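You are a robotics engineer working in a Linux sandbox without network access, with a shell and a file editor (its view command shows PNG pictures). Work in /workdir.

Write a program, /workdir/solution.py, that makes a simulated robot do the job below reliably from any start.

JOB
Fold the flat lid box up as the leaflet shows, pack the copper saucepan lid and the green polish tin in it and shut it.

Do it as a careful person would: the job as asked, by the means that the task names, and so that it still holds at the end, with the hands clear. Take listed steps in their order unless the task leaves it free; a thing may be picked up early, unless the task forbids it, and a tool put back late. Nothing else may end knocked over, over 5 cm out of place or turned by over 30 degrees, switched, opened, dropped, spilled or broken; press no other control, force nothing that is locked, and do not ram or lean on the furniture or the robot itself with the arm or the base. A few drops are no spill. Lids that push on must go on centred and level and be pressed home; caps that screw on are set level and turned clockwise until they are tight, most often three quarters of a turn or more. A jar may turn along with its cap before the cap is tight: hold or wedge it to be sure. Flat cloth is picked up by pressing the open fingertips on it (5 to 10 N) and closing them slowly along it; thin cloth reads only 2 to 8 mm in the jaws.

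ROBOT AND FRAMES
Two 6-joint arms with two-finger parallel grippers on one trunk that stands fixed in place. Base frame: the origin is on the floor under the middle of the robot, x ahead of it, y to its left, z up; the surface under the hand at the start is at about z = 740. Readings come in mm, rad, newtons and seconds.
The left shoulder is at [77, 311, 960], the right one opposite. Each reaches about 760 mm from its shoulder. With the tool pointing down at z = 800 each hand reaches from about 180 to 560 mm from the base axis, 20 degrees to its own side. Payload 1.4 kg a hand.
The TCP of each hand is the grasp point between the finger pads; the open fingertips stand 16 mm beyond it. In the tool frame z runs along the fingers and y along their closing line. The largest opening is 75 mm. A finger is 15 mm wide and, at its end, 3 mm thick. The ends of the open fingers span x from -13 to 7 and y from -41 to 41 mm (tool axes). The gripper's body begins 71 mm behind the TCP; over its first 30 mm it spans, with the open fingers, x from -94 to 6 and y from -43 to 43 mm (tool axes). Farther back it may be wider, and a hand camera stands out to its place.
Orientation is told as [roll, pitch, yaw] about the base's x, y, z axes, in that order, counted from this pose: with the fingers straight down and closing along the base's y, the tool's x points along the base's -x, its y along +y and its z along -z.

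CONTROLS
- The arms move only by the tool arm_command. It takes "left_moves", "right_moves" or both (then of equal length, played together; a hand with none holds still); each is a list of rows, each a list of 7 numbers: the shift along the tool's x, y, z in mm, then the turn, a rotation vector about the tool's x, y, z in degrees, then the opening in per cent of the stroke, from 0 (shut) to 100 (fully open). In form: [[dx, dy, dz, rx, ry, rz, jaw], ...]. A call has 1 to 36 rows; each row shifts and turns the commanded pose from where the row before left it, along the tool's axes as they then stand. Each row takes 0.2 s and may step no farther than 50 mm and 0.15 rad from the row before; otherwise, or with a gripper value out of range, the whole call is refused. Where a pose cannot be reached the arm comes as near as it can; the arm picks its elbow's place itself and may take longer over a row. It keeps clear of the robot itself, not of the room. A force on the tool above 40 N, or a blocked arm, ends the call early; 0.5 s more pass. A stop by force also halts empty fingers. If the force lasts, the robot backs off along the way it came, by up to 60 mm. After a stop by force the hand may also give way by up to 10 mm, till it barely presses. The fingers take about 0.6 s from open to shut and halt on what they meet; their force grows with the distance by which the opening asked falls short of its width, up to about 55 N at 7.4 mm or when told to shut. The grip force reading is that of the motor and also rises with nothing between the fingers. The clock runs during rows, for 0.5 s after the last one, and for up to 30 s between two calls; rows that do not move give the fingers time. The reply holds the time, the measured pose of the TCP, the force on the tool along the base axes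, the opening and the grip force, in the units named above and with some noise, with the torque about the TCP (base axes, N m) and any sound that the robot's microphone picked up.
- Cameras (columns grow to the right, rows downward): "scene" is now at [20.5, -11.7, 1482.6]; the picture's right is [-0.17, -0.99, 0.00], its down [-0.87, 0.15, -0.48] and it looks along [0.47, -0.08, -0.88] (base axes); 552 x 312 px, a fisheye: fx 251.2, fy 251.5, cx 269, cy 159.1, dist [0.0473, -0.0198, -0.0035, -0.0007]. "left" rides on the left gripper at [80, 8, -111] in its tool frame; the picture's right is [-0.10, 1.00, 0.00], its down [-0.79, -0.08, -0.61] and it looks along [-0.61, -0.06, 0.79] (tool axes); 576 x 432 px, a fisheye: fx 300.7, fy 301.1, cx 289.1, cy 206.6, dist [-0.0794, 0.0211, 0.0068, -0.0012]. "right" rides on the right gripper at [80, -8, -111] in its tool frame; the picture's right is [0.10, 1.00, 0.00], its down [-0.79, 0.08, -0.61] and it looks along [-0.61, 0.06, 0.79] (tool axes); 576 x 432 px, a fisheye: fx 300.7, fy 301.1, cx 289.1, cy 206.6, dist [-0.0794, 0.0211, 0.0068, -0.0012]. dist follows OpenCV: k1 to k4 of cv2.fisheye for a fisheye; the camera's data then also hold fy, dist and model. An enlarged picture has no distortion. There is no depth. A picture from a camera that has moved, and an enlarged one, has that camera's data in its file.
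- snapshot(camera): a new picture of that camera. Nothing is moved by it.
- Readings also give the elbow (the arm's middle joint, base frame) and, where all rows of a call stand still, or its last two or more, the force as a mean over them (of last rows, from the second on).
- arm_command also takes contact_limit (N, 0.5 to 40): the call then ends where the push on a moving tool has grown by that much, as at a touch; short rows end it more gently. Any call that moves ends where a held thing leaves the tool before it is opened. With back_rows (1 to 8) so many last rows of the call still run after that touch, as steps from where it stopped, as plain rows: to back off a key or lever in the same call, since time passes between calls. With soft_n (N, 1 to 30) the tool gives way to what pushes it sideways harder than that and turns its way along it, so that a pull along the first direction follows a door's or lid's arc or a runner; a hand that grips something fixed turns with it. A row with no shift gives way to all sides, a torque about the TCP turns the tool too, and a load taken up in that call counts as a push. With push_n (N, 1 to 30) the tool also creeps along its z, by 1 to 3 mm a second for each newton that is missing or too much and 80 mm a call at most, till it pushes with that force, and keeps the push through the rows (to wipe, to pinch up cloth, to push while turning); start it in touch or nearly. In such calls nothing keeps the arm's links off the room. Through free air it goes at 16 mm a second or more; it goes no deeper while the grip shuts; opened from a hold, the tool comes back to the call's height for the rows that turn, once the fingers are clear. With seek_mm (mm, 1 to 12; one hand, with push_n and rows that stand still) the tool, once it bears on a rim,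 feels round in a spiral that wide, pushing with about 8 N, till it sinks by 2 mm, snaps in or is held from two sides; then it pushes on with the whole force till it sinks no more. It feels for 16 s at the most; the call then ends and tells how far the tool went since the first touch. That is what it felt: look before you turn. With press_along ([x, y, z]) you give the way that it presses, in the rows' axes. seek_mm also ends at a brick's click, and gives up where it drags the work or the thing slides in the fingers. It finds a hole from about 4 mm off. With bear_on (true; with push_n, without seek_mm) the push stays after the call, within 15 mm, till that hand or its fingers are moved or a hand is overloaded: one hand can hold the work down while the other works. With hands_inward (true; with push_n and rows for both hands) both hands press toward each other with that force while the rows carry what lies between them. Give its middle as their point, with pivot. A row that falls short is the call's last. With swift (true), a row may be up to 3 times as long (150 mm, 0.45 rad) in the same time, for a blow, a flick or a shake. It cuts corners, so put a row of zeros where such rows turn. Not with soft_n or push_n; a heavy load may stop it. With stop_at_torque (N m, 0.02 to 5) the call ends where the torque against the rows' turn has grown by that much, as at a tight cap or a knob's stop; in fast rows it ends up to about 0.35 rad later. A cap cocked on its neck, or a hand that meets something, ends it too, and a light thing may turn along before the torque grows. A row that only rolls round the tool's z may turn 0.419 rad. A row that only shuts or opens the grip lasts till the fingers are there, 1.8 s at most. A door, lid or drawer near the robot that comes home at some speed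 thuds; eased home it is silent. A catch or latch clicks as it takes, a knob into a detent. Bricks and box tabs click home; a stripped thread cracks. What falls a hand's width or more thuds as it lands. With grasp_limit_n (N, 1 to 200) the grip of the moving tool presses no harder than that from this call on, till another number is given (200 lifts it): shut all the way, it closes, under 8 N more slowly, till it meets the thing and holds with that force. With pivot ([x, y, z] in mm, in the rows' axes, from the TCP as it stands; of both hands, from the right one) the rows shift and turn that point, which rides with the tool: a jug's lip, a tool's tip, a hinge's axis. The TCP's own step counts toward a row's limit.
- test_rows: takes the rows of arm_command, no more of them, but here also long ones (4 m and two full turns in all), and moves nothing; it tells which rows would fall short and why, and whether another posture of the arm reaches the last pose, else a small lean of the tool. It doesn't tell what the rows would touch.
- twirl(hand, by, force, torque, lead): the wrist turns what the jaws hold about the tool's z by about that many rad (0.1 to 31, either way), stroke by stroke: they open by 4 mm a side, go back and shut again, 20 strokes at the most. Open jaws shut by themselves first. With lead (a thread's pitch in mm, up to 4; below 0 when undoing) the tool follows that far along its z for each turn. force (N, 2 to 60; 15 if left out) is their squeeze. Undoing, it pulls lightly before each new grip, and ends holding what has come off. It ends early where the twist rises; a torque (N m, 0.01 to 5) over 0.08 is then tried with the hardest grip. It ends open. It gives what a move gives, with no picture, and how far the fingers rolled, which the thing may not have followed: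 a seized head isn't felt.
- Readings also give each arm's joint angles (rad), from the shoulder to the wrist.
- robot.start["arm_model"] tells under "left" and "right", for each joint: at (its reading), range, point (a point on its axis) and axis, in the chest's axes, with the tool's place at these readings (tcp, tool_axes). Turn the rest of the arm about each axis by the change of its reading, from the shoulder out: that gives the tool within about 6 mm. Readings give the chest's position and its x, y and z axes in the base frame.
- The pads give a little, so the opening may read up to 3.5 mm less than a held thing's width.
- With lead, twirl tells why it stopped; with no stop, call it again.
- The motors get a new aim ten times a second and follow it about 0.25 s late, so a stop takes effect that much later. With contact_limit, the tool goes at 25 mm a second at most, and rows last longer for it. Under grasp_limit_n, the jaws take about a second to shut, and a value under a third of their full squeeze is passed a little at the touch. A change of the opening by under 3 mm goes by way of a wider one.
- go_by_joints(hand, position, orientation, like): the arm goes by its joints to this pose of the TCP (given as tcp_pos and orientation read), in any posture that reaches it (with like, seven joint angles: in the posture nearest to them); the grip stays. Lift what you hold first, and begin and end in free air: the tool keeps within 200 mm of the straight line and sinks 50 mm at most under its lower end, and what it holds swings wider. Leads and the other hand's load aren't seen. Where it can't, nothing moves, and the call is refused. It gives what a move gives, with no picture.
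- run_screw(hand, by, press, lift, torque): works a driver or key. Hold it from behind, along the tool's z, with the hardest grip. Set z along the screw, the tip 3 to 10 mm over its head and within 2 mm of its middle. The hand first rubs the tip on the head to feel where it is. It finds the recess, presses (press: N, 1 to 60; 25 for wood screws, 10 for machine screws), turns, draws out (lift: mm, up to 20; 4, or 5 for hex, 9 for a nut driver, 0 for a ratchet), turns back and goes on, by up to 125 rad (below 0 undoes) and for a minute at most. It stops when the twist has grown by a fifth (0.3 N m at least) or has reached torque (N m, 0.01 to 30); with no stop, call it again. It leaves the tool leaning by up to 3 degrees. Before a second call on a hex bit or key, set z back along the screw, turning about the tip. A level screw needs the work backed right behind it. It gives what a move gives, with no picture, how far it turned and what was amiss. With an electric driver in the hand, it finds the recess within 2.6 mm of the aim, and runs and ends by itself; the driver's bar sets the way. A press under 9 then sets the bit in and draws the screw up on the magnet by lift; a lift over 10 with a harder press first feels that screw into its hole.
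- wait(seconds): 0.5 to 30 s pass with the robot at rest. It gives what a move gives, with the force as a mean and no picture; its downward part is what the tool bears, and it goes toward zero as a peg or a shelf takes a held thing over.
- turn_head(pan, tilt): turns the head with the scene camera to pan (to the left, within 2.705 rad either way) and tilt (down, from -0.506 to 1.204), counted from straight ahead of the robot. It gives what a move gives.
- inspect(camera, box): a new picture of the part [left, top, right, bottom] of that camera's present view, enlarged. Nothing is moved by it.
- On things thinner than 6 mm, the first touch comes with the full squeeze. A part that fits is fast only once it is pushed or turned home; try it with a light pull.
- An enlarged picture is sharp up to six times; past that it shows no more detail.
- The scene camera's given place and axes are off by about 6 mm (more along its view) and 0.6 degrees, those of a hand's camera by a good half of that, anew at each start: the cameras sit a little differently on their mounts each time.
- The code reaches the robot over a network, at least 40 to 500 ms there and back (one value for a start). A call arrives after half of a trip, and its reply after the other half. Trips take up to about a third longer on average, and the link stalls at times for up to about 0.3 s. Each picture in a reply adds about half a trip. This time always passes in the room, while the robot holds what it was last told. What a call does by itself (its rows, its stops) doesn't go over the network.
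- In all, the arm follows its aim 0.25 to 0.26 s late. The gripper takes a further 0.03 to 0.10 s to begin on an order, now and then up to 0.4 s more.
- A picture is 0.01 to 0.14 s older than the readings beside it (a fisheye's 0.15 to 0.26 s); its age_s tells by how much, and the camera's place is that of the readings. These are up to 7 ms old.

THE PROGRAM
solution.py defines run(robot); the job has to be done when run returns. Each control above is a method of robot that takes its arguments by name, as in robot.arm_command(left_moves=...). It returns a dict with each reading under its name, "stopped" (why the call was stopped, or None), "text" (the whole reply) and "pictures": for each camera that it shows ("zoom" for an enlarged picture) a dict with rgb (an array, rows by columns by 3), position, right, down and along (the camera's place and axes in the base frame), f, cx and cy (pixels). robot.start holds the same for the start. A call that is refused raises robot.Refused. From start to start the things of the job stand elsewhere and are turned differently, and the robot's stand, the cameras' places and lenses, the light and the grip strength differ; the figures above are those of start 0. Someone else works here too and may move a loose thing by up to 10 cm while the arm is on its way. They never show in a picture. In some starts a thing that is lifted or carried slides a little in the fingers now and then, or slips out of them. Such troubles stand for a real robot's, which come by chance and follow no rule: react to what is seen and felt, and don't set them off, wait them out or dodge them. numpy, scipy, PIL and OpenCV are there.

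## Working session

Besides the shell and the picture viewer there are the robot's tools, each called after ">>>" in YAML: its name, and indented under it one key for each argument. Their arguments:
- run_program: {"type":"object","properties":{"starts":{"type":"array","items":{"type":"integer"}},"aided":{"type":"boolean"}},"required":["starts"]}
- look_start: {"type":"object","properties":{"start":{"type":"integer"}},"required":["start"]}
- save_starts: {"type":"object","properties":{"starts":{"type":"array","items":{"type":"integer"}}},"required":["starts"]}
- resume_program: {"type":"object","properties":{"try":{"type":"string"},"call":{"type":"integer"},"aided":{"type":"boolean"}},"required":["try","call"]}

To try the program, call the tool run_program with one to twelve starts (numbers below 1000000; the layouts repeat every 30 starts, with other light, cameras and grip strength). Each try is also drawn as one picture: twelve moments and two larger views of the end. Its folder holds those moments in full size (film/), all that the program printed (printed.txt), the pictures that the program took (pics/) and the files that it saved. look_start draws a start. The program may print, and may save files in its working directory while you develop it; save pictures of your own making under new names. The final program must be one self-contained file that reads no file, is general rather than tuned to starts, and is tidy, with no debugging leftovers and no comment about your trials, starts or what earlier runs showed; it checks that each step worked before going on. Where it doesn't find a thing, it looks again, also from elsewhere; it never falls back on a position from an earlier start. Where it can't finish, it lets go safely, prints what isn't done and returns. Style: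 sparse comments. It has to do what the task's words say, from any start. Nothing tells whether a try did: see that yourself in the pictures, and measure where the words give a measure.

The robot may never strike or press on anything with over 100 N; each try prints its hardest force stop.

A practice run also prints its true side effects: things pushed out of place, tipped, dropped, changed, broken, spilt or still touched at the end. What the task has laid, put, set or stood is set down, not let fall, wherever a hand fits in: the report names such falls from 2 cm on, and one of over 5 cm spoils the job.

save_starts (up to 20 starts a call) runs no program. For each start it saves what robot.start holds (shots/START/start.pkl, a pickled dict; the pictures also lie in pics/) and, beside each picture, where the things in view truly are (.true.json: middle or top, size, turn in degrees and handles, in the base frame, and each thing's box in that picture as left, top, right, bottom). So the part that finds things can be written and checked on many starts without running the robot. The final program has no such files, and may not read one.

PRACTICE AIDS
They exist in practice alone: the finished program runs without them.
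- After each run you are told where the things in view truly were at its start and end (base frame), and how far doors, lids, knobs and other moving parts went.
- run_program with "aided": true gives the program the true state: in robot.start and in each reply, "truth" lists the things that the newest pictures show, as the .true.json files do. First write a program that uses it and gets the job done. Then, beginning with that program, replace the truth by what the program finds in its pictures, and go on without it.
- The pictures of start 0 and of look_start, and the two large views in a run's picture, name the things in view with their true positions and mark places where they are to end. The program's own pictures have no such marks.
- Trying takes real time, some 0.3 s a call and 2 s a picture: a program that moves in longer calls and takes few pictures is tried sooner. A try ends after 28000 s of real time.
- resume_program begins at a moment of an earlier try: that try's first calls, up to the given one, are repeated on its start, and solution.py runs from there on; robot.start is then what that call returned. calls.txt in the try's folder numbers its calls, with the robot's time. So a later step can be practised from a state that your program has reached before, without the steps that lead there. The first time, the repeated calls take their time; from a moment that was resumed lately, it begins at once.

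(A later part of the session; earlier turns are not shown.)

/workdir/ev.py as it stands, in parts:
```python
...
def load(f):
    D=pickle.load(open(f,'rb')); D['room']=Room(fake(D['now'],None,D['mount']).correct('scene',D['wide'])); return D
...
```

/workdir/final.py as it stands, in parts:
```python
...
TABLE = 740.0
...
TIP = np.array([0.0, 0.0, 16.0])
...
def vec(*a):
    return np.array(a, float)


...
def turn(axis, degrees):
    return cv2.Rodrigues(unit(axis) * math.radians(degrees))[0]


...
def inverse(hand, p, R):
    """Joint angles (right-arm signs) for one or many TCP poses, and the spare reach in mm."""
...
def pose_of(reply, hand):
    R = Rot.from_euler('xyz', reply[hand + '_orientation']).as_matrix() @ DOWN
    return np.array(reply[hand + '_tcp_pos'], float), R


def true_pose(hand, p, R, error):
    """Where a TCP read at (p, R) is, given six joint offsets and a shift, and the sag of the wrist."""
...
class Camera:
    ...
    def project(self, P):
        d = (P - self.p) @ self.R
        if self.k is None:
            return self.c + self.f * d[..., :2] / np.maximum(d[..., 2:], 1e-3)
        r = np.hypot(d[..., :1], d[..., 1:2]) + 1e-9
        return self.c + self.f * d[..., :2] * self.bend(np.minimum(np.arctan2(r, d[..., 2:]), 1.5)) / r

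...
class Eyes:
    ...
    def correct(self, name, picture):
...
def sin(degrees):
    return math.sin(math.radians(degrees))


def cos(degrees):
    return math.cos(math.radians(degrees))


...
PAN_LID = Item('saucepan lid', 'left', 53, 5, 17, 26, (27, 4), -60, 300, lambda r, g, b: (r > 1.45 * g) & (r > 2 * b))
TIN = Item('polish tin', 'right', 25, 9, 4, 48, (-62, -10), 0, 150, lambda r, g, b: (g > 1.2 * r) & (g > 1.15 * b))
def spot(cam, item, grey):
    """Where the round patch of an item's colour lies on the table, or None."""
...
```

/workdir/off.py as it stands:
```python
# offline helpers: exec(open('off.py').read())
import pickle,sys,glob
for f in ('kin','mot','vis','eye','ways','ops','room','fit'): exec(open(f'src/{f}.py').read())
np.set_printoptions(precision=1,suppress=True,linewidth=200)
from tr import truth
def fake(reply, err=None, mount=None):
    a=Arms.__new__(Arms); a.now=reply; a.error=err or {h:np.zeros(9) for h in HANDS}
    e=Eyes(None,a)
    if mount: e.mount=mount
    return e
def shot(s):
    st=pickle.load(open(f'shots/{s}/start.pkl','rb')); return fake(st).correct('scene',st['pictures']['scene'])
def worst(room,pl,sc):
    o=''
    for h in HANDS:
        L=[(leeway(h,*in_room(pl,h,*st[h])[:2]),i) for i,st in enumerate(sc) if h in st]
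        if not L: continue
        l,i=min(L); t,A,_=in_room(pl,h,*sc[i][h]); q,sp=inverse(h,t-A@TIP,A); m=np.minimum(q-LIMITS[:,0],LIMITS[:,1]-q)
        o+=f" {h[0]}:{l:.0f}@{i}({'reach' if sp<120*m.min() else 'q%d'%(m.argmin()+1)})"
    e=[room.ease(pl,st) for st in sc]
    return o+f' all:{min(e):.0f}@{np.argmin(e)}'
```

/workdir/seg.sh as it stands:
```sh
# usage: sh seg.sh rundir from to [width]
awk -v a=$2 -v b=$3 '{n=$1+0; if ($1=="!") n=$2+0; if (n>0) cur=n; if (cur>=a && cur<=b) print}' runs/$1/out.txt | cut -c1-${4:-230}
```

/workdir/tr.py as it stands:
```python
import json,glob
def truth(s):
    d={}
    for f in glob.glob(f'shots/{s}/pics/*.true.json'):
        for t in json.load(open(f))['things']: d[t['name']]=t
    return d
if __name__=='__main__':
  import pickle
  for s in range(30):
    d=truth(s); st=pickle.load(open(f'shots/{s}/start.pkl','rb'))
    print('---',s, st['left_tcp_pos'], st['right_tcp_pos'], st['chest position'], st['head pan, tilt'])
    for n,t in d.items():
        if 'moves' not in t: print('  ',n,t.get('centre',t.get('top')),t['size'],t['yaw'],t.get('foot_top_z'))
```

```bash
cd /workdir && grep -E "^saucepan|^polish" runs/069_start14/out.txt | head -6; grep -B5 -A1 "holds 0.0" runs/069_start138/out.txt runs/069_start67/out.txt | cut -c1-170; grep -A1 -B0 -E "^polish" runs/069_start138/out.txt runs/069_start67/out.txt | grep polish| cut -c1-170; grep -hE "^(left|right) [0-9]" runs/069_start*/out.txt runs/065_start*/out.txt | sort | cut -c1-100; ls runs/069_start14/film runs/069_start14/pics | grep png | head -40 | tr '\n' ' '
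```

```text
saucepan lid [507.3 495.5] [490.8 492.5] [516.0, 495.0, 755.0]
saucepan lid [512.8 498.2] [477.1 487.9] [522.0, 498.0, 755.0]
saucepan lid [477.1 487.9] [469.2 484.8] [522.0, 498.0, 755.0]
saucepan lid [512.8 498.2] [483.4 490.1] [522.0, 498.0, 755.0]
saucepan lid [483.4 490.1] [492.  494.2] [522.0, 498.0, 755.0]
saucepan lid [512.8 498.2] [479.2 488.8] [522.0, 498.0, 755.0]
runs/069_start138/out.txt-plan [484.2 115.1   4.9] -> [360.  16. -16.] 8 ['left', -1, 90]
runs/069_start138/out.txt-98 pick r at [-62.5 -349.7 72.4] o75.0 g0 err [-2 -2 -2] F [6 0 0]  |
runs/069_start138/out.txt-polish tin [ 454.3 -235.7] [ 451.2 -239.8] [456.0, -242.0, 749.0]
runs/069_start138/out.txt-100 pick r at [-66.9 -352.4 27 ] o75.0 g0 err [-0 -0 1] F [-1 0 2]  |
runs/069_start138/out.txt-101 pick r at [-66.4 -352.9 2.8] o0.0 g38 err [0 -1 -0] F [-1 -0 1]  |
runs/069_start138/out.txt:MISSED sides up the right hand holds 0.0 mm
runs/069_start138/out.txt-102 back_off r at [-66.4 -353.5 2.9] o41.1 g0 err [-0 -1 0] F [-1 -0 2]  |
--
runs/069_start67/out.txt-plan [403.3  26.2 -24.4] -> [403.3  26.2 -24.4] 18 None
runs/069_start67/out.txt-42 pick r at [ 8 -259.6 75.6] o74.9 g0 err [0 -0 2] F [0 -0 3]  | 410,31,0 y-24 t0
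runs/069_start67/out.txt-polish tin [ 303.4 -213.4] [ 300.3 -214.5] [308.0, -210.0, 749.0]
runs/069_start67/out.txt-44 pick r at [ 2.2 -263.9 27.6] o74.9 g0 err [-1 0 2] F [-0 0 3]  |
runs/069_start67/out.txt-45 pick r at [ 4.2 -263.9 3 ] o0.0 g38 err [-0 0 1] F [-2 -2 1]  |
runs/069_start67/out.txt:MISSED sides up the right hand holds 0.0 mm
runs/069_start67/out.txt-46 back_off r at [ 4 -263.9 2.9] o41.2 g0 err [-0 0 -0] F [-0 -1 0]  |
runs/069_start138/out.txt:polish tin [ 433.7 -163.4] [ 430.  -160.7] [436.0, -167.0, 749.0]
runs/069_start138/out.txt:polish tin [ 454.3 -235.7] [ 451.2 -239.8] [456.0, -242.0, 749.0]
runs/069_start138/out.txt:polish tin [ 504.5 -236. ] [ 500.6 -234.3] [506.0, -239.0, 749.0]
runs/069_start138/out.txt:polish tin [ 469.4 -372.5] [ 466.8 -374.8] [471.0, -378.0, 749.0]
runs/069_start138/out.txt:polish tin [ 396.2 -381.2] [ 394.  -381.4] [399.0, -385.0, 749.0]
runs/069_start67/out.txt:polish tin [ 303.4 -213.4] [ 300.3 -214.5] [308.0, -210.0, 749.0]
runs/069_start67/out.txt:polish tin [ 278.1 -290.3] [ 275.8 -292.5] [285.0, -286.0, 749.0]
left 6 [ 0.1 -0.3  0.5  3.4  1.5 -1.6] [16.  -2.4 -0.7] [-2.1 -0.2 -1.3  0.2 -0.   0.2]
left 6 [ 0.1 -0.5  0.4 -0.1 -0.8 -0.2] [-1.1  1.  -0.5] [-2.2  2.7  3.5  0.9  0.2  0.1]
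left 6 [ 0.2 -0.3  0.5  2.  -0.   2.7] [ 5.6 -1.   0.7] [-3.1  1.3  5.8  0.1  0.4  0.1]
left 6 [ 0.2 -0.4  0.3 -1.8  0.9 -3. ] [-9.9  2.2  1.2] [1.4 1.1 0.8 0.1 0.1 0. ]
left 6 [ 0.3 -0.2  0.7 -1.2  0.4  2.3] [-6.3 -0.2  3. ] [ 4.3  1.  -1.4 -0.1 -0.4  0.4]
left 6 [ 0.5  0.  -0.2 -2.8  0.5 -2.8] [-20.7   3.3   2.1] [-0.8  1.2  3.   0.4  0.5  0.2]
left 6 [ 0.6 -0.4  0.  -2.2  3.5 -2.8] [-4.5  2.7 -1.1] [-0.7 -1.7 -4.3  0.3 -0.  -0.2]
left 6 [ 0.6 -0.8  0.5  2.2  1.1 -3.8] [ 6.9  3.3 -4. ] [-0.6 -0.4  1.6 -0.1  0.4 -0. ]
left 6 [ 0.7 -0.4  0.6 -0.4 -0.5  0.7] [-5.3  0.8  1.1] [ 4.7 -0.4  5.7  0.3 -0.1 -0.2]
left 6 [ 1.1 -0.7  0.  -5.3  2.2  0.9] [-31.2  -0.7   0.9] [-1.4 -2.6 -2.2 -0.1 -0.2  0.1]
left 6 [-0.1 -0.1  0.1  2.5 -0.6  1.6] [13.9 -0.1 -1. ] [ 0.4  0.3 12.8 -0.  -0.2  0.3]
left 6 [-0.1 -0.1  0.4 -0.6 -0.3  0.8] [-6.   6.4  2.2] [ 0.9  1.2  7.8 -0.2  0.3  0.1]
left 6 [-0.2 -0.4  0.  -0.9 -2.1 -2.3] [-10.3   0.2   0.7] [-0.8  0.8 -4.2 -0.2  0.1 -0.2]
left 6 [-0.3 -0.   0.3  1.9 -1.  -0.3] [ 5.3 -5.   1.1] [-0.9 -1.4  1.9  0.2  0.4  0.1]
left 6 [-0.3 -0.7  0.7 -2.4 -2.5 -2.9] [-9.9 -2.6  2.2] [ 4.4  0.6 -7.4 -0.4  0.2  0.3]
left 6 [-0.3 -0.8  0.2  1.9 -0.4 -0.6] [ 3.5 -3.1 -3.3] [-0.8 -3.2  6.2 -0.1  0.2  0.1]
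left 6 [-0.4 -0.1  0.5 -0.1 -1.9  4.1] [2.1 3.5 2.8] [-1.8 -0.  -5.5 -0.1  0.3 -0. ]
left 6 [-0.5  0.4 -0.1 -1.7 -0.8 -0.4] [-9.3  1.3  4.9] [ 0.5 -0.5  2.8  0.   0.1  0.2]
left 6 [-0.6  0.4 -0.1 -1.6 -1.  -0.5] [-10.5  -2.2   4.8] [ 2.2 -0.4 -1.   0.1  0.2  0.2]
left 6 [-0.7  0.1  0.4  1.7 -1.9  1.9] [ 4.4 -7.2  1.9] [-1.  -3.1  6.4 -0.5 -0.2 -0.1]
left 6 [-0.9 -0.1  0.1 -0.1 -2.1 -1.6] [-8.7  5.5  1.7] [-4.7  1.7 -2.4  0.4  0.4 -0.3]
left 6 [-0.9 -0.1  0.4 -0.4 -2.2 -1.7] [-2.5 -0.6  3.5] [-4.5  4.7  0.3 -0.1  0.3  0.2]
right 6 [ 0.   0.   0.  -1.6 -1.   1.4] [ -8.2 -10.5   2.4] [-0.1  2.  -5.9  0.1 -0.1  0.1]
right 6 [ 0.   0.   0.1 -0.9  0.3 -3. ] [ 1.  -4.7  0.7] [-0.3 -1.1 -2.4 -0.3 -0.7  0.1]
right 6 [ 0.   0.4  0.6 -1.1 -0.1 -1.5] [-5.9  3.4  6.9] [  1.8  -2.8 -14.3   0.2  -0.   -0.4]
right 6 [ 0.  -0.2  0.1 -1.6  0.1 -0. ] [-10.7  -3.9   0.8] [ 3.  -1.6 -2.2  0.   0.1  0.1]
right 6 [ 0.1  0.  -0.3 -3.7  0.1 -0.8] [-20.7  -5.9   3.3] [ 1.7 -0.1  4.2  0.1  0.4  0. ]
right 6 [ 0.1  0.6 -0.2 -0.1  0.3  0.2] [-2.3 -2.8  4.8] [ 3.3  1.1 -6.9 -0.3 -0.5 -0.4]
right 6 [ 0.2  0.1  0.1 -0.7 -0.   2.5] [-1.1 -2.2  2.3] [ 5.2 -1.9  1.   0.   0.  -0.2]
right 6 [ 0.2  0.2  0.2 -1.8  2.5 -1.4] [-10.6  -3.4   5.1] [-1.   5.7  0.3  0.  -0.3 -0. ]
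right 6 [ 0.2  0.4  0.1 -0.1  2.3 -1.8] [-5.3  3.4  3.9] [2.1 4.  3.7 0.1 0.2 0.2]
right 6 [ 0.4  0.1 -0.7 -0.7  1.1 -0.3] [-9.3  2.5 -0.1] [-1.1 -0.1  2.9 -0.4 -0.2 -0.1]
right 6 [ 0.5 -0.5 -0.2 -3.1  0.3  1.8] [-12.8  -2.   -2.1] [ 1.9 -5.5 -7.9  0.1 -0.   0.3]
right 6 [ 0.6  0.2  0.6  1.7  0.5 -0.2] [ 6.8 -3.3  3.4] [ 1.5 -1.4 -0.9  0.1 -0.4  0.1]
right 6 [ 0.6  0.5  0.3 -0.8 -0.3 -1.7] [0.9 1.2 6.4] [-1.1  0.2  2.8 -0.3  0.1  0.2]
right 6 [ 0.8 -0.1  0.1 -3.9  0.9 -0.8] [-17.9  -1.7   2.8] [-0.5 -1.7 -0.6  0.1  0.   0.4]
right 6 [ 1.   0.2  0.2  1.9  2.5 -1.2] [6.7 2.3 1.5] [ 3.1 -0.6  0.7 -0.2  0.1 -0.3]
right 6 [-0.   0.1 -0.2 -4.  -1.  -2.9] [-14.8   8.2   2.9] [-3.1  1.   0.4 -0.   0.6  0.3]
right 6 [-0.1  0.1 -0.1 -1.5 -0.9 -0.2] [-1.6 -1.6  1.6] [-3.9  0.2  1.   0.   0.2 -0. ]
right 6 [-0.1  0.2 -0.1  0.4  2.2 -2.2] [-8.6  2.4  1.8] [ 0.6 -0.5  3.9  0.1  0.1 -0.1]
right 6 [-0.1 -0.3  0.5  1.2 -1.6 -0.9] [ 9.7 -1.3 -0.5] [-1.6 -1.2 -5.5  0.5 -0.2  0. ]
right 6 [-0.4  0.4  0.4  2.  -1.8 -0. ] [ 7.4 -5.3  2.9] [-2.2 -2.2 -1.7 -0.2 -0.1 -0.5]
right 6 [-0.4  0.7 -0.2  1.  -2.7 -3.7] [3.2 0.5 3.7] [-0.2 -0.7  1.9 -0.1 -0.  -0.3]
right 6 [-0.8  0.4  0.3  2.4 -1.7 -0.1] [0.3 3.9 2.5] [ 0.9 -4.3 -4.3  0.1 -0.4 -0.4]
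00_0s.png 01_18s.png 02_37s.png 03_59s.png 04_80s.png 05_104s.png 06_121s.png 07_147s.png 08_179s.png 09_216s.png 10_239s.png 11_272s.png 000_left.png 000_right.png 000_scene.png 005_scene.png 006_zoom.png 008_zoom.png 011_left.png 013_left.png 016_left.png 018_left.png 020_left.png 023_left.png 025_zoom.png 028_zoom.png 031_right.png 033_right.png 036_right.png 038_right.png 040_right.png 043_right.png 045_zoom.png 048_zoom.png 049_scene.png 051_left.png 060_zoom.png 061_scene.png 063_left.png 065_left.png 
```

View /workdir/runs/069_start14/film.png

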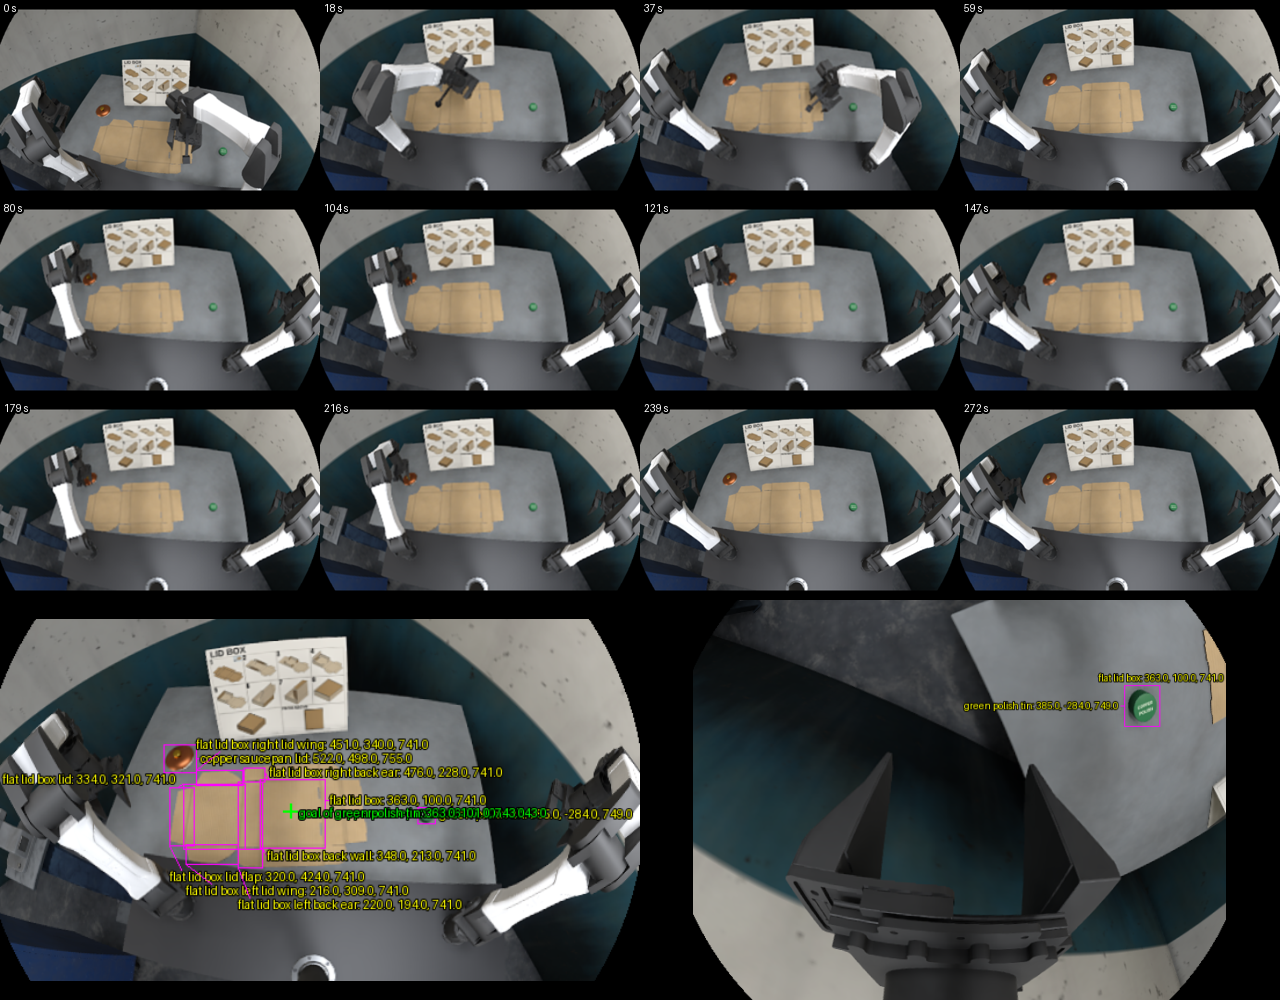

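```bash
cd /workdir && cat > t4.py <<'E'
exec(open('off.py').read())
d=sys.argv[1]; hand=sys.argv[2]; item=PAN_LID if hand=='left' else TIN
L=pickle.load(open(f'runs/{d}/log.pkl','rb'))
grey=pickle.load(open(f'runs/{d}/state_blank_found0.pkl','rb'))[0]['room'][2]['grey']
ims=[]
for name,kw,r in L:
    if name=='snapshot' and kw['camera']==hand and r['n']>40 and len(ims)<3:
        err,mount,_,_,now=r['cal']
        cam=fake(now,err,mount).correct(hand,r['pictures'][hand])
        xy=spot(cam,item,grey); print(xy,grey)
        rgb = (cv2.GaussianBlur(cam.rgb, (0, 0), 0.8) + np.float32(2)) / grey
        m=item.colour(*np.moveaxis(rgb, 2, 0)) & (rgb.max(2) > 0.2) & (cam.hidden == 0)
        im=cam.rgb.copy(); im2=im.copy(); im2[m]=(0,0,255); im2[cam.hidden>0]//=2
        if xy is not None:
            for p in cam.project(np.array([[xy[0]+item.radius*cos(a),xy[1]+item.radius*sin(a),TABLE+item.level] for a in range(0,360,6)])): cv2.circle(im2,tuple(map(int,p)),1,(255,255,0),-1)
        ims.append(np.vstack([im,im2]))
cv2.imwrite('pics/spot2.png',cv2.resize(np.hstack(ims),None,fx=.7,fy=.7)[...,::-1])
E
python3 t4.py 069_start14 left
```

```text
[490.8 492.5] [126. 129. 131.]
[477.1 487.9] [126. 129. 131.]
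[469.2 484.8] [126. 129. 131.]
```

View /workdir/pics/spot2.png

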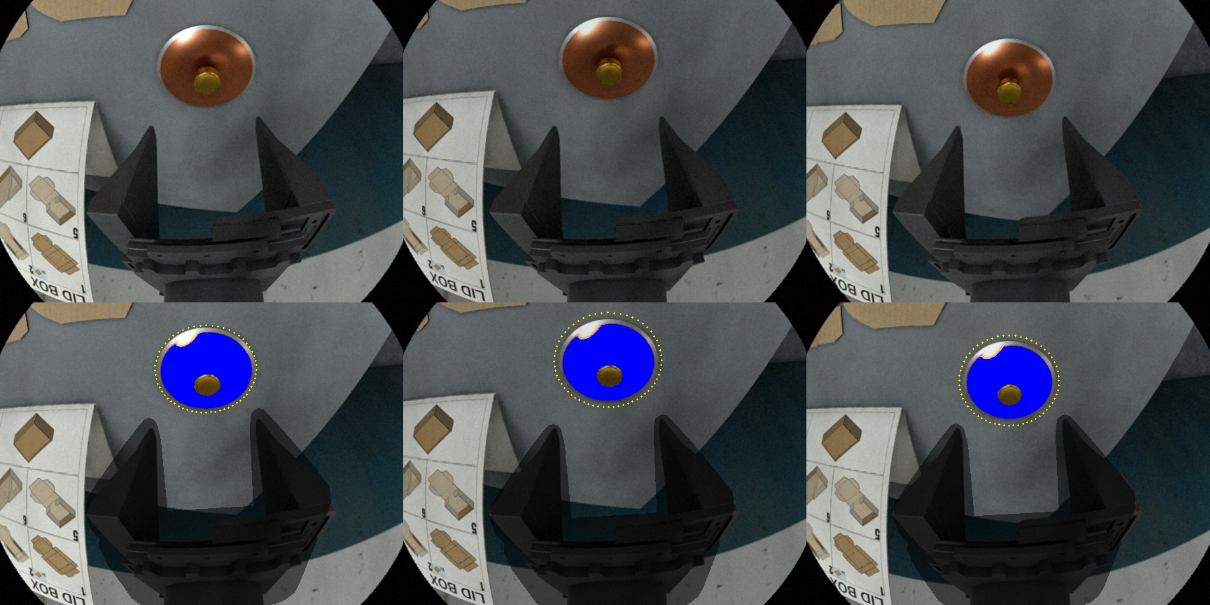

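```bash
cd /workdir && cat > t5.py <<'E'
exec(open('off.py').read())
np.set_printoptions(precision=2)
d=sys.argv[1]; hand=sys.argv[2]; item=PAN_LID if hand=='left' else TIN
L=pickle.load(open(f'runs/{d}/log.pkl','rb')); k=0
for name,kw,r in L:
    if name=='snapshot' and kw['camera']==hand and r['n']>40 and k<5:
        k+=1
        err,mount,_,_,now=r['cal']; pic=r['pictures'][hand]
        cam=fake(now,err,mount).correct(hand,pic)
        p,R=pose_of(now,hand)
        print(r['n'],p,now[hand+'_orientation'],'cam',np.array(pic['position']),cam.p,pic.get('age_s'),'\n   q',now[hand+'_joint angles'],inverse(hand,p,R),R.T@(np.array(pic['position'])-p))
print(open(f'runs/{d}/pics/000_scene.json').read()[:300])
E
python3 t5.py 069_start14 left; sh seg.sh 069_start14 50 57 200
```

```text
42 [500.1 476.  839.4] [0.042, -0.058, 0.405] cam [421.8 446.4 944.8] [397.27 455.14 939.61] 0.211 
   q [-0.368, 1.077, 0.0, 0.749, 1.26, 1.614, 0.037] (array([ 0.37,  1.07,  0.75,  1.26,  1.53, -0.04]), np.float64(16.83461581075437)) [  77.38    8.26 -109.82]
52 [504.8 479.1 834.8] [0.041, -0.049, 0.403] cam [425.7 449.1 940.3] [401.15 457.98 934.96] 0.219 
   q [-0.37, 1.143, 0.0, 0.637, 1.314, 1.614, 0.033] (array([ 0.37,  1.14,  0.65,  1.31,  1.53, -0.03]), np.float64(10.564239834663681)) [  79.26    7.91 -109.28]
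54 [483.3 475.3 841.1] [0.042, 0.074, 0.417] cam [416.3 449.9 957.5] [390.4  458.2  950.65] 0.222 
   q [-0.382, 1.243, 0.0, 0.442, 1.532, 1.609, 0.035] (array([ 0.38,  1.24,  0.44,  1.54,  1.53, -0.04]), np.float64(2.5321426084924497)) [  79.96    8.56 -110.53]
64 [506.6 478.6 838.6] [0.038, -0.063, 0.407] cam [426.  448.7 943.3] [401.51 457.6  938.08] 0.203 
   q [-0.37, 1.121, 0.0, 0.667, 1.293, 1.613, 0.037] (array([ 0.37,  1.12,  0.66,  1.3 ,  1.53, -0.04]), np.float64(11.39276768206497)) [  79.09    8.62 -109.65]
66 [487.7 476.1 840. ] [0.042, 0.051, 0.417] cam [418.4 449.9 955.5] [392.65 458.31 948.92] 0.193 
   q [-0.38, 1.222, 0.0, 0.48, 1.491, 1.611, 0.037] (array([ 0.38,  1.23,  0.47,  1.5 ,  1.53, -0.04]), np.float64(3.5026726274256816)) [  79.76    8.79 -111.31]
{"position": [33.5, 18.2, 1498.8], "right": [0.2234, -0.9747, 0.0], "down": [-0.7378, -0.1691, -0.6535], "along": [0.637, 0.146, -0.7569], "f": 251.2, "cx": 269.0, "cy": 159.1, "fy": 251.5, "dist": [0.0473, -0.0198, -0.0035, -0.0007], "model": "fisheye", "age_s": 0.212}
51 pick l at [192.9 368.9 83.3] o75.0 g0 err [-6 -1 -3] F [6 2 0]  |
saucepan lid [512.8 498.2] [477.1 487.9] [522.0, 498.0, 755.0]
53 pick l at [169.2 367.5 86.4] o75.0 g0 err [-4 -1 -2] F [7 1 -2]  |
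saucepan lid [477.1 487.9] [469.2 484.8] [522.0, 498.0, 755.0]
55 pick l at [166 366.8 41.9] o75.0 g0 err [4 2 3] F [-12 -3 -0]  |
56 pick l at [158.7 363.6 15.5] o0.0 g40 err [-0 0 1] F [-6 -2 0]  |
MISSED sides up the left hand holds 0.0 mm
57 back_off l at [158.3 364 15.2] o41.6 g0 err [-0 0 -0] F [-2 -0 0]  |
```

```bash
cd /workdir && sed -n '40,44p;51,55p' runs/069_start14/calls.txt | cut -c1-120; cat > t5.py <<'E'
exec(open('off.py').read())
np.set_printoptions(precision=1)
for d in sorted(glob.glob('runs/069*')+glob.glob('runs/065*')):
    L=pickle.load(open(f'{d}/log.pkl','rb')); o=[]
    for name,kw,r in L:
        if name=='snapshot' and kw['camera']!='scene':
            hand=kw['camera']; err,mount,_,_,now=r['cal']; pic=r['pictures'][hand]
            p,R=pose_of(now,hand)
            o.append(np.linalg.norm(R.T@(np.array(pic['position'])-p)-vec(80,8 if hand=='left' else -8,-111)))
    print(d[5:],np.array(o))
E
python3 t5.py
```

```text
40 58.5 s snapshot
41 60.8 s arm_command
42 60.9 s snapshot
43 62.4 s arm_command
44 65.6 s arm_command
51 77.6 s arm_command
52 77.7 s snapshot
53 78.8 s arm_command
54 78.9 s snapshot
55 80.3 s arm_command
065_start106 [0.8 1.1 1.3 1.5 1.6 1.2 0.3 0.6 0.6 1.3 1.  0.7 1.  0.8 1.2]
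065_start108 [1.3 1.1 1.2 1.4 1.7 1.3 0.7 0.9 1.3 1.2 1.1 1.3 1.  0.6 1.1 0.9 1.2 1.1 1.2 1.3 0.7 0.7 2.  1.  1.5 0.5 0.6 0.8 1.2 1.3 0.9 0.7 1.2 1.2 2.3 1.1 1.2 0.7 1.1 1.5 1.5 1.2 1.  1.3 1.3 0.8 0.9 1.  0.7
 1.2 1.6 1.4 1.2 1.3 1.6 1.1 1.1 1.5 1.1 1.5 1.  1.3 0.9 0.8 0.9 0.9 0.8 0.9 1.3 1.1]
065_start117 [0.7 1.4 1.3 1.8 1.9 1.  0.5 0.8 0.5 1.1 1.3 0.9 0.9 1.1 1.  0.9]
065_start34 [1.4 1.4 0.9 0.9 0.7 0.8 1.4 0.9 1.1 1.  1.1 1.4 1.  1.2 0.9]
065_start35 [2.3 2.  2.1 1.5 1.3 1.7 1.7 1.8 1.1 0.2 1.1 1.5 1.2 2.3 1.8 1.9 2.1 1.4]
065_start37 [1.1 1.5 1.3 1.3 1.4 1.1 1.3 0.6 0.8 0.8 0.3 0.7 1.2]
065_start38 [0.7 1.2 1.9 1.9 1.8 1.1 0.5 0.8 1.2 0.7 1.1 1.1 1.1 0.7]
065_start40 [1.7 1.4 1.4 1.1 1.3 1.7 1.1 1.2 1.1 0.8 1.1 1.1 1.9 1.2 1.5 1.2 1.3]
065_start92 [1.  1.5 1.5 1.3 1.7 1.3 0.8 0.2 0.5 0.9 0.7 0.5 0.8 0.8 1.2 0.8]
065_start96 [1.2 0.9 1.7 1.7 1.6 1.4 0.8 0.6 0.8 0.9 0.4 0.9 0.9 1.  1.1 1.7]
069_start11 [1.6 1.6 1.1 1.1 1.  1.2 1.  0.7 1.1 1.1 1.2 1.  1.8 1.5 1.  0.8]
069_start12 [1.6 1.3 1.2 1.2 1.1 1.2 1.  1.  1.  1.1 1.  1.  1.  1.6 1.4]
069_start138 [0.9 1.4 1.6 2.  2.1 1.7 6.9 6.4 6.3 6.1 5.9 6.4 6.3 7.1 6.7 6.5 1.4 0.6 6.8]
069_start14 [0.5 0.6 0.3 1.4 1.5 1.1 0.3 1.1 0.9 1.  1.  0.4 2.9 1.9 0.7 1.7 0.9 1.4 1.5 2.4 0.7 1.7 1.  3.3 1.5 2.9 1.1 3.  0.9 0.5 1.  0.7 2.  3.7 0.7]
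069_start17 [1.  1.1 1.  1.7 1.3 1.  0.9 0.6 0.7 1.2 1.  1.  0.7 1.4 0.7]
069_start19 [2.6 2.2 1.5 1.5 1.1 1.1 1.3 1.4 1.6 0.7 1.2 1.7 1.4 2.3 1.3]
069_start23 [0.6 0.6 1.1 1.6 1.7 1.2 3.1 2.7 3.1 3.8 3.7 2.7 3.  0.7 0.9 2.8]
069_start26 [1.9 1.5 1.3 0.8 0.9 1.5 0.8 1.  1.4 0.7 0.9 0.8 1.8 2.1]
069_start28 [1.6 1.3 1.2 1.2 1.  1.4 1.6 1.  1.2 0.9 1.  0.8 1.2 1.6 1.8 1.6]
069_start29 [1.9 1.1 1.  0.7 0.8 1.3 0.9 0.9 1.3 0.8 1.  1.3 1.2 1.3 1.1]
069_start67 [1.3 1.1 1.6 1.  0.6 1.2 1.4 0.6 1.4 1.  1.3 1.  1.  1.5 1.  1. ]
069_start68 [2.2 2.2 1.9 1.1 1.7 2.1 1.4 1.1 1.2 0.8 0.9 1.7 2.  1.6 2.2 1.4]
```

```bash
cd /workdir && grep -E "^(left|right) [0-9]|cal resid" runs/069_start26/out.txt; awk '/>> sides up 0/{p=1} p' runs/069_start26/out.txt | grep -E "^\{|MARK|seen.*S[-+]=|MISSED|^plan.*\['" | cut -c1-150
```

```text
cal residual 0.41
left 6 [-0.7  0.1  0.4  1.7 -1.9  1.9] [ 4.4 -7.2  1.9] [-1.  -3.1  6.4 -0.5 -0.2 -0.1]
cal residual 0.47
right 6 [ 0.1  0.  -0.3 -3.7  0.1 -0.8] [-20.7  -5.9   3.3] [ 1.7 -0.1  4.2  0.1  0.4  0. ]
{'s': -1, 'hand': 'right', 'flat': np.True_, 'roll': 12, 'lean': 4, 'yaw': 90}
  seen [476.2 -45.3  -0.8] d[-0.9 -0.   0.2] S-=19/18 [0]
== MARK sides_up0 call 91 time 141.9 | 482,-39,0 y-1 t0 
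{'s': -1, 'hand': 'right', 'flat': np.False_, 'roll': 12, 'lean': 4, 'yaw': 90}
  seen [479.5 -46.   -0.1] d[0.4 0.3 0. ] S-=78/78 [0]
== MARK sides_up1 call 107 time 175.9 | 484,-40,0 y0 t0 
plan [479.5 -46.   -0.1] -> [400. -80. -12.] 10 ['left', -1, 90]
{'s': 1, 'hand': 'right', 'flat': np.True_, 'roll': 12, 'lean': 4, 'yaw': 90}
plan [479.5 -46.   -0.1] -> [400. -80. -12.] 10 ['left', -1, 90]
== MARK sides_up2 call 198 time 314.7 | 408,-68,0 y-11 t0 
{'s': 1, 'hand': 'right', 'flat': np.True_, 'roll': 12, 'lean': 4, 'yaw': 90}
MISSED sides up stopped in row 2 (right hand): the force on the tool passed its limit at 44 N (the readings are from after the stop); the commanded po
== MARK sides_up3 call 276 time 415.9 | 401,-63,0 y-11 t0 
{'s': 1, 'hand': 'right', 'flat': np.True_, 'roll': 12, 'lean': 4, 'yaw': 90}
  seen [399.5 -71.  -10.6] d[0.4 0.3 0.4] S+=4/6 [0]
== MARK sides_up4 call 317 time 481.2 | 404,-65,0 y-11 t0 
{'s': 1, 'hand': 'right', 'flat': np.True_, 'roll': 12, 'lean': 4, 'yaw': 90}
  seen [399.9 -71.3 -10.5] d[-0.3 -0.   0.5] S+=11/13 [0]
  seen [400.7 -71.6 -10.6] d[0.5 0.7 0.5] S+=4/7 [0]
== MARK sides_up5 call 358 time 547.3 | 405,-66,0 y-11 t0 
{'s': 1, 'hand': 'right', 'flat': np.True_, 'roll': 12, 'lean': 4, 'yaw': 90}
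  seen [396.7 -68.9 -10.6] d[-0.4  0.4  0.5] S+=8/10 [0]
  seen [397.4 -69.9 -10.5] d[0.3 0.4 0.5] S+=5/7 [0]
== MARK sides_up6 call 415 time 631.4 | 402,-64,0 y-11 t0 
{'s': 1, 'hand': 'right', 'flat': np.True_, 'roll': 12, 'lean': 4, 'yaw': 90}
  seen [393.  -64.5 -10.8] d[-0.2 -0.2  0.2] S+=9/11 [0]
  seen [392.9 -64.9 -10.8] d[-0.2  0.4  0.3] S+=5/7 [0]
== MARK sides_up7 call 484 time 731.4 | 398,-59,0 y-11 t0 
{'s': 1, 'hand': 'right', 'flat': np.True_, 'roll': 12, 'lean': 4, 'yaw': 90}
  seen [394.6 -65.3 -10.5] d[0.5 0.9 0.6] S+=7/9 [0]
MISSED sides up stopped in row 3 (right hand): the force on the tool passed its limit at 42 N (the readings are from after the stop); the commanded po
== MARK sides_up8 call 521 time 785.4 | 405,-60,0 y-9 t0 
plan [400.1 -65.8  -8.6] -> [390. -64. -12.] 12 ['left', -1, 90]
{'s': 1, 'hand': 'right', 'flat': np.True_, 'roll': 12, 'lean': 4, 'yaw': 90}
plan [400.1 -65.8  -8.6] -> [390. -64. -12.] 12 ['left', -1, 90]
  seen [401.3 -66.6  -8.8] d[0.1 0.7 0.3] S+=5/7 [0]
MISSED sides up stopped in row 6 (right hand): the force on the tool passed its limit at 45 N (the readings are from after the stop); the commanded po
== MARK sides_up9 call 566 time 855.1 | 412,-63,0 y-7 t0 
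plan [406.8 -69.3  -6.8] -> [390. -80.  -8.] 12 ['left', -1, 90]
{'s': 1, 'hand': 'right', 'flat': np.True_, 'roll': 12, 'lean': 4, 'yaw': 90}
plan [406.8 -69.3  -6.8] -> [390. -80.  -8.] 12 ['left', -1, 90]
  seen [400.6 -78.   -5.5] d[0.5 0.3 0.5] S+=3/6 [0]
== MARK sides_up10 call 653 time 979.9 | 405,-72,0 y-6 t0 
plan [400.6 -78.   -5.5] -> [390. -80.  -8.] 12 ['left', -1, 90]
{'s': 1, 'hand': 'right', 'flat': np.True_, 'roll': 12, 'lean': 4, 'yaw': 90}
plan [400.6 -78.   -5.5] -> [390. -80.  -8.] 12 ['left', -1, 90]
plan [398.8 -80.7  -7. ] -> [390. -80.  -8.] 12 ['left', -1, 90]
  seen [404.3 -79.2  -4.5] d[0.1 0.1 0.6] S+=3/6 [0]
== MARK sides_up11 call 752 time 1126.0 | 412,-76,0 y-4 t0 
== MARK end call 752 time 1126.0 | 412,-76,0 y-4 t0 
```

```bash
cd /workdir && sh seg.sh 069_start26 126 160 140 | grep -v seen; echo ...; sh seg.sh 069_start26 186 196 140; echo ...; sh seg.sh 069_start26 319 356 140 | grep -v -e seen -e pin; echo; sh seg.sh 069_start26 522 530 160
```

```text
128 prise r at [123.8 -49.6 78.2] o74.8 g0 err [-1 -4 -3] F [5 3 -2]  |
130 hover r at [126.4 -47.2 15.9] o74.8 g0 err [1 -2 1] F [7 4 -2]  |
131 prise r at [122.2 -49.1 3.8] o74.2 g0 err [-6 -7 16] F [-6 -1 18]  | 410,-74,1
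132 prise r at [132.1 -51 2.3] o47.0 g4 err [6 -8 15] F [-1 -1 16]  | 409,-73,1
133 prise r at [128 -50.2 2.3] o45.1 g0 err [6 -6 14] F [-4 -4 18]  |
134 prise r at [128 -50 1.9] o45.1 g0 err [6 -6 14] F [-1 -3 18]  |
135 prise r at [134.4 -45.8 10.6] o44.8 g0 err [18 -1 21] F [-1 0 25]  |
136 prise r at [126.2 -50.8 4.9] o44.8 g0 err [10 -6 14] F [5 1 15]  |
137 prise r at [126.3 -50.8 4.4] o45.1 g0 err [10 -6 15] F [-3 -4 18]  |
138 prise r at [124.8 -51 6.8] o44.8 g0 err [15 -4 16] F [3 0 19]  |
139 prise r at [124.6 -51.1 6.7] o44.8 g0 err [15 -5 16] F [3 1 19]  |
140 prise r at [124.6 -45.8 1.8] o75.1 g0 err [-3 1 -4] F [6 5 -2]  | 408,-71,0
141 prise r at [125.2 -46.9 76.3] o75.1 g0 err [-3 -0 -5] F [3 3 -2]  |
142 prise r at [127.8 -45 79.2] o75.1 g0 err [0 1 -3] F [3 2 -2]  |
144 hover r at [128.7 -42.8 15.7] o75.1 g0 err [3 2 1] F [-6 -4 2]  |
145 prise r at [123.1 -48.1 5.6] o74.2 g0 err [-5 -5 18] F [-6 2 24]  | 408,-71,1
146 prise r at [120.6 -49.6 4 ] o74.5 g0 err [-7 -6 16] F [-1 4 20]  |
147 prise r at [130.2 -49.3 2.4] o46.7 g4 err [5 -6 14] F [-5 -5 15]  |
148 prise r at [130.7 -47.3 4.7] o45.6 g0 err [10 -3 15] F [4 2 20]  |
149 prise r at [128.5 -47.7 6 ] o45.6 g0 err [13 -2 15] F [-2 -2 20]  |
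150 prise r at [124.8 -49.5 6.8] o45.4 g0 err [16 -3 15] F [3 0 21]  |
151 prise r at [124.7 -49.4 6.7] o45.4 g0 err [15 -3 15] F [3 -1 20]  |
152 prise r at [124.6 -43.9 1.3] o75.1 g0 err [-3 2 -4] F [8 6 -3]  | 406,-70,0
153 prise r at [121.6 -45 78.6] o75.1 g0 err [-6 1 -3] F [3 2 -2]  |
154 prise r at [125.5 -42.5 82.5] o75.1 g0 err [-2 3 1] F [5 4 -1]  |
156 hover r at [121.2 -42.6 13.6] o75.1 g0 err [-4 2 2] F [-8 -5 1]  | 407,-70,1
157 prise r at [123.7 -44.3 3.2] o74.2 g0 err [-4 -1 17] F [-6 1 24]  |
158 prise r at [123.6 -44.1 3.4] o74.5 g0 err [-4 -1 16] F [-5 1 22]  |
159 prise r at [130.4 -46.3 1 ] o45.6 g2 err [6 -3 14] F [-3 -1 17]  |
160 prise r at [136.3 -40.4 7.2] o44.8 g0 err [15 4 19] F [-0 0 25]  |
...
187 fold_side l at [-14.5 20.8 92.1] o0.0 g39 err [-5 -1 -1] F [-3 1 2] gap59 |
188 pin l at [-13.3 20.5 4.9] o0.0 g39 err [ 7 -21 21] F [-4 3 20]  |
189 hover r at [126.9 -42 25.7] o74.5 g0 err [-2 -1 4] F [-10 -5 6]  |
190 fold_side r at [124.8 -39.1 12.8] o75.1 g0 err [29 2 4] F [-1 -4 5] gap51 |
191 fold_side r at [70.2 -39.8 41.1] o21.6 g0 err [-2 2 -4] F [1 -0 -3] gap43 |
192 fold_side r at [46.8 -41.5 29 ] o21.3 g0 err [7 5 2] F [10 -4 6] gap27 |
193 fold_side r at [51.1 -42.8 29.3] o21.6 g0 err [1 4 -1] F [-4 -1 1] gap32 |
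194 fold_side r at [57.3 -41.8 32.6] o21.6 g0 err [1 4 -0] F [-5 -2 1] gap35 | 408,-68,0
195 fold_side r at [115.6 -39.6 98.2] o21.6 g0 err [-1 2 -4] F [-3 -1 -2]  |
196 unpin l at [-14.4 19.3 101.6] o0.0 g39 err [-4 -3 -2] F [4 -1 -3] gap45 |
  seen [402.5 -74.1 -10.8] d[-0.7  0.2  0.3] [0]
== MARK sides_up2 call 198 time 314.7 | 408,-68,0 y-11 t0 
>> sides up 3
plan [402.5 -74.1 -10.8] -> [402.5 -74.1 -10.8] 13 None
{'s': 1, 'hand': 'right', 'flat': np.True_, 'roll': 12, 'lean': 4, 'yaw': 90}
plan [402.5 -74.1 -10.8] -> [402.5 -74.1 -10.8] 13 None
...
320 prise r at [122.7 -46.3 79.7] o75.1 g0 err [-4 -3 -2] F [6 5 -2]  |
322 hover r at [126.3 -42.7 13.6] o75.1 g0 err [-0 1 -0] F [-9 -6 1]  |
323 prise r at [122.4 -46.8 1.6] o74.5 g0 err [-7 -5 14] F [-8 -2 18]  |
324 prise r at [123.8 -47.5 0.9] o68.3 g9 err [-2 -5 13] F [-1 1 18]  |
325 prise r at [120 -45.9 3.1] o68.0 g8 err [7 -3 13] F [6 2 18]  | S+=10
326 prise r at [118.8 -46.7 6.3] o67.5 g13 err [11 -2 13] F [5 2 17]  | S+=18
327 prise r at [118.6 -46.8 6 ] o67.5 g12 err [11 -2 14] F [4 1 20]  |
328 prise r at [116.9 -47 10.2] o66.7 g8 err [15 -1 16] F [3 2 20]  | S+=27
329 prise r at [116.7 -47 10 ] o66.4 g8 err [15 -1 16] F [4 1 20]  |
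330 prise r at [121.2 -48.2 1.8] o75.1 g0 err [-5 -5 -5] F [8 5 -2]  | S+=9
331 prise r at [124.1 -45.5 82.6] o75.1 g0 err [-2 -2 1] F [6 4 1]  |
332 prise r at [123 -46.2 81.3] o75.1 g0 err [-4 -3 -1] F [5 4 1]  |
334 hover r at [123.9 -46.1 13.2] o75.1 g0 err [-3 -2 -0] F [-2 -1 1]  | S+=8
335 prise r at [122.9 -47.7 1.5] o74.5 g0 err [-6 -6 14] F [-4 -0 17]  |
336 prise r at [123 -47.7 1.3] o74.5 g0 err [-6 -6 14] F [-6 -0 19]  |
337 prise r at [122.8 -48.1 0.8] o68.6 g13 err [-2 -6 14] F [3 3 19]  | 405,-65,0
338 prise r at [119.5 -46.7 2.9] o68.3 g12 err [7 -3 14] F [5 2 20]  | S+=12
339 prise r at [118.1 -47.3 6.1] o67.8 g9 err [11 -3 14] F [5 1 20]  | S+=20
340 prise r at [115 -47.5 11.6] o65.9 g8 err [18 -1 16] F [3 1 21]  | S+=33
341 prise r at [115.1 -47.5 11.7] o65.9 g8 err [18 -1 16] F [3 1 21]  |
342 prise r at [117.7 -50 0.7] o74.8 g0 err [-8 -6 -6] F [10 7 -2]  | S+=13
343 prise r at [124.6 -45.1 82.8] o74.8 g0 err [-1 -1 1] F [5 4 -0]  |
344 fold_side r at [126.3 -44.3 89.5] o74.8 g0 err [-2 -3 -2] F [-4 -1 -0]  |
346 fold_side l at [-8.7 25.7 88.5] o0.0 g40 err [2 4 -5] F [-4 3 -0] gap57 |
349 hover r at [128.2 -39.5 29 ] o74.5 g0 err [-1 0 5] F [-6 -4 8]  |
350 fold_side r at [110.6 -45.9 14 ] o74.8 g0 err [15 -6 5] F [-3 -8 11] gap51 |
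351 fold_side r at [69.5 -41.7 42.8] o22.4 g0 err [-2 -1 -3] F [7 3 -2] gap44 | S+=7
352 fold_side r at [34.8 -47.8 25.9] o22.4 g0 err [-4 -2 -2] F [7 2 -3] gap26 |
353 fold_side r at [45.5 -41.6 33.3] o22.4 g0 err [-3 -1 -0] F [-4 -2 1] gap27 |
354 fold_side r at [56.4 -40.8 33.3] o22.4 g0 err [-2 -0 1] F [-5 -2 0] gap31 |
355 fold_side r at [115.1 -42.7 99.2] o22.4 g0 err [-2 -3 -3] F [0 1 -2]  |
== MARK sides_up5 call 358 time 547.3 | 405,-66,0 y-11 t0 
>> sides up 6
plan [400.7 -71.6 -10.6] -> [400.7 -71.6 -10.6] 13 None
{'s': 1, 'hand': 'right', 'flat': np.True_, 'roll': 12, 'lean': 4, 'yaw': 90}
plan [400.7 -71.6 -10.6] -> [400.7 -71.6 -10.6] 13 None

524 take_side l at [-108.6 31.1 96.7] o50.0 g0 err [0 2 3] F [-3 2 0]  |
  seen [400.  -65.1  -8.5] d[-0.1  1.2  0.5] [0]
526 take_side l at [-103.9 31.5 23.4] o2.2 g51 err [-2 -0 1] F [0 1 2]  | y-8 S-=88 S+=10
527 shift_by_side l at [-103.6 31.9 23.6] o2.2 g51 err [-1 -0 -0] F [-2 -1 1]  | 405,-60,1
528 shift_by_side l at [-103.7 32.6 24.3] o2.2 g51 err [3 -1 0] F [4 -3 -2]  | 399,-60,1 y-11 S-=87
529 let_go l at [-115.4 29.5 88.8] o50.2 g0 err [-2 -2 -3] F [0 0 -4]  | 399,-60,0 y-12 S-=78
  seen [394.5 -65.7 -11.4] d[0.4 0.6 0.7] [0]
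plan [394.5 -65.7 -11.4] -> [394.5 -65.7 -11.4] 18 None
```

```bash
cd /workdir && cat > t5.py <<'E'
exec(open('off.py').read())
for d in sorted(sum([glob.glob(f'runs/{p}*') for p in sys.argv[1:]],[])):
    L=pickle.load(open(f'{d}/log.pkl','rb')); o=''; last=None
    for i,(name,kw,r) in enumerate(L):
        if r['cal']: err,mount,place,_,_=r['cal']
        if kw.get('grasp_limit_n')==13:
            hand='left' if 'left_moves' in kw else 'right'; B=turn(Z,place[2]).T
            def st(r):
                p,R=true_pose(hand,*pose_of(r,hand),err[hand]); p=B@(p+R@TIP-vec(*place[:2],TABLE)); R=B@R
                s=np.sign(p[0]); y=R[:,1]*np.sign(R[0,1])*s
                return s,math.degrees(math.asin(y[2])),p,y
            s,roll,p,y=st(L[i-1][2]); op=r[hand+'_opening']
            tag=hand[0]+('+' if s>0 else '-')
            o+=(f' |{tag}' if tag!=last else '')+f" {roll:.0f},{abs((p+37.5*y)[0]):.0f}>{st(r)[1]:.0f},{op:.0f}"+'!'*(op<48); last=tag
    print(d[9:],o[:420])
E
python3 t5.py 069 065
```

```text
start106  |r- -2,168>-2,65 -2,169>-2,66 -2,169>-2,67 -2,170>-2,69 |r+ -3,164>-2,59 -3,167>-2,58 -3,165>-2,58
start108  |l- -3,166>-3,67 -2,165>-2,68 -2,166>-3,68 -2,164>-2,71 |r+ -2,162>-2,68 -2,165>-2,68 -2,164>-3,68
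start117  |r- -2,167>-2,65 -2,168>-2,66 -2,166>-2,66 |r+ -3,164>-2,61 -3,166>-2,62
start34  |r- -2,168>-2,62 -2,166>-2,63 |r+ -3,164>-3,66 -3,164>-3,67
start35  |l+ -3,162>-2,66 -2,167>-2,65 |r- -2,170>-2,61 -2,171>-2,60 -2,170>-2,59 -2,168>-2,58 -3,170>-2,56 -2,170>-2,56
start37  |r- -1,169>-1,68 -1,169>-1,69 |r+ -2,163>-2,67 -2,167>-2,66
start38  |r- -1,169>-2,65 -1,170>-1,68 |r+ -2,162>-2,70 -2,166>-2,68
start40  |r- -1,168>-2,64 -1,168>-1,65 |r+ -2,165>-2,67 -2,169>-2,66
start92  |r- -2,167>-2,64 -2,169>-2,64 -2,170>-2,63 |r+ -3,163>-2,62 -3,165>-2,62
start96  |r- -2,169>-2,65 -2,171>-2,64 |r+ -3,163>-2,63 -3,166>-2,61
start11  |r- -3,166>-3,66 -2,164>-3,67 |r+ -3,161>-2,72 -3,163>-1,52 -2,159>-1,49 -1,172>1,45! -3,162>-2,72 -3,166>-2,71
start12  |r- -1,170>-1,65 -1,168>-1,68 |r+ -3,165>-3,66 -3,166>-3,66
start138  |l- -3,165>-3,68 -3,164>-3,69 |r+ -2,166>-3,64 -3,167>-2,64
start14 
start17  |r- -2,169>-2,65 -2,168>-2,64 -2,169>-2,65 |r+ -3,164>-2,60 -3,165>-3,60
start19  |r- -2,169>-2,63 -2,170>-2,63 |r+ -3,163>-2,63 -3,166>-2,63
start23  |l- -2,167>-2,63 -2,170>-2,64 -2,166>-2,66 |r+ -2,165>-2,67 -2,167>-3,66
start26  |r- -1,165>-2,65 -2,165>-2,67 |r+ -3,160>-1,47! -4,156>-1,47! -3,160>-1,46! -4,154>-1,47! -2,168>-0,46! -4,155>-0,50 -5,151>-2,51 -4,154>-1,45! -2,169>-2,64 -2,170>-2,64 -3,159>-2,68 -3,160>-2,69 -3,161>-3,64 -4,150>-2,51 -3,163>-2,69 -3,163>-2,68 -6,148>-3,49 -4,154>-1,48! -3,159>-2,69 -3,161>-2,68 -3,162>-0,46! -3,167>-2,71 -3,165>-3,66 -3,163>-1,48! -3,162>-1,50 -4,162>-1,48 -3,160>-0,53 -2,167>-1,69 -4,162>-1,50
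start28  |r- -2,169>-2,64 -2,169>-1,66 -2,158>-1,67 |r+ -3,164>-2,60 -3,167>-2,61
start29  |r- -2,167>-3,64 -2,164>-3,67 |r+ -3,162>-3,65 -3,165>-3,65
start67  |r- -1,169>-1,67 -1,168>-1,69 |r+ -2,165>-2,66 -2,168>-2,64
start68  |r- -1,169>-2,65 -1,171>-1,67 |r+ -2,163>-2,67 -2,167>-2,66
```

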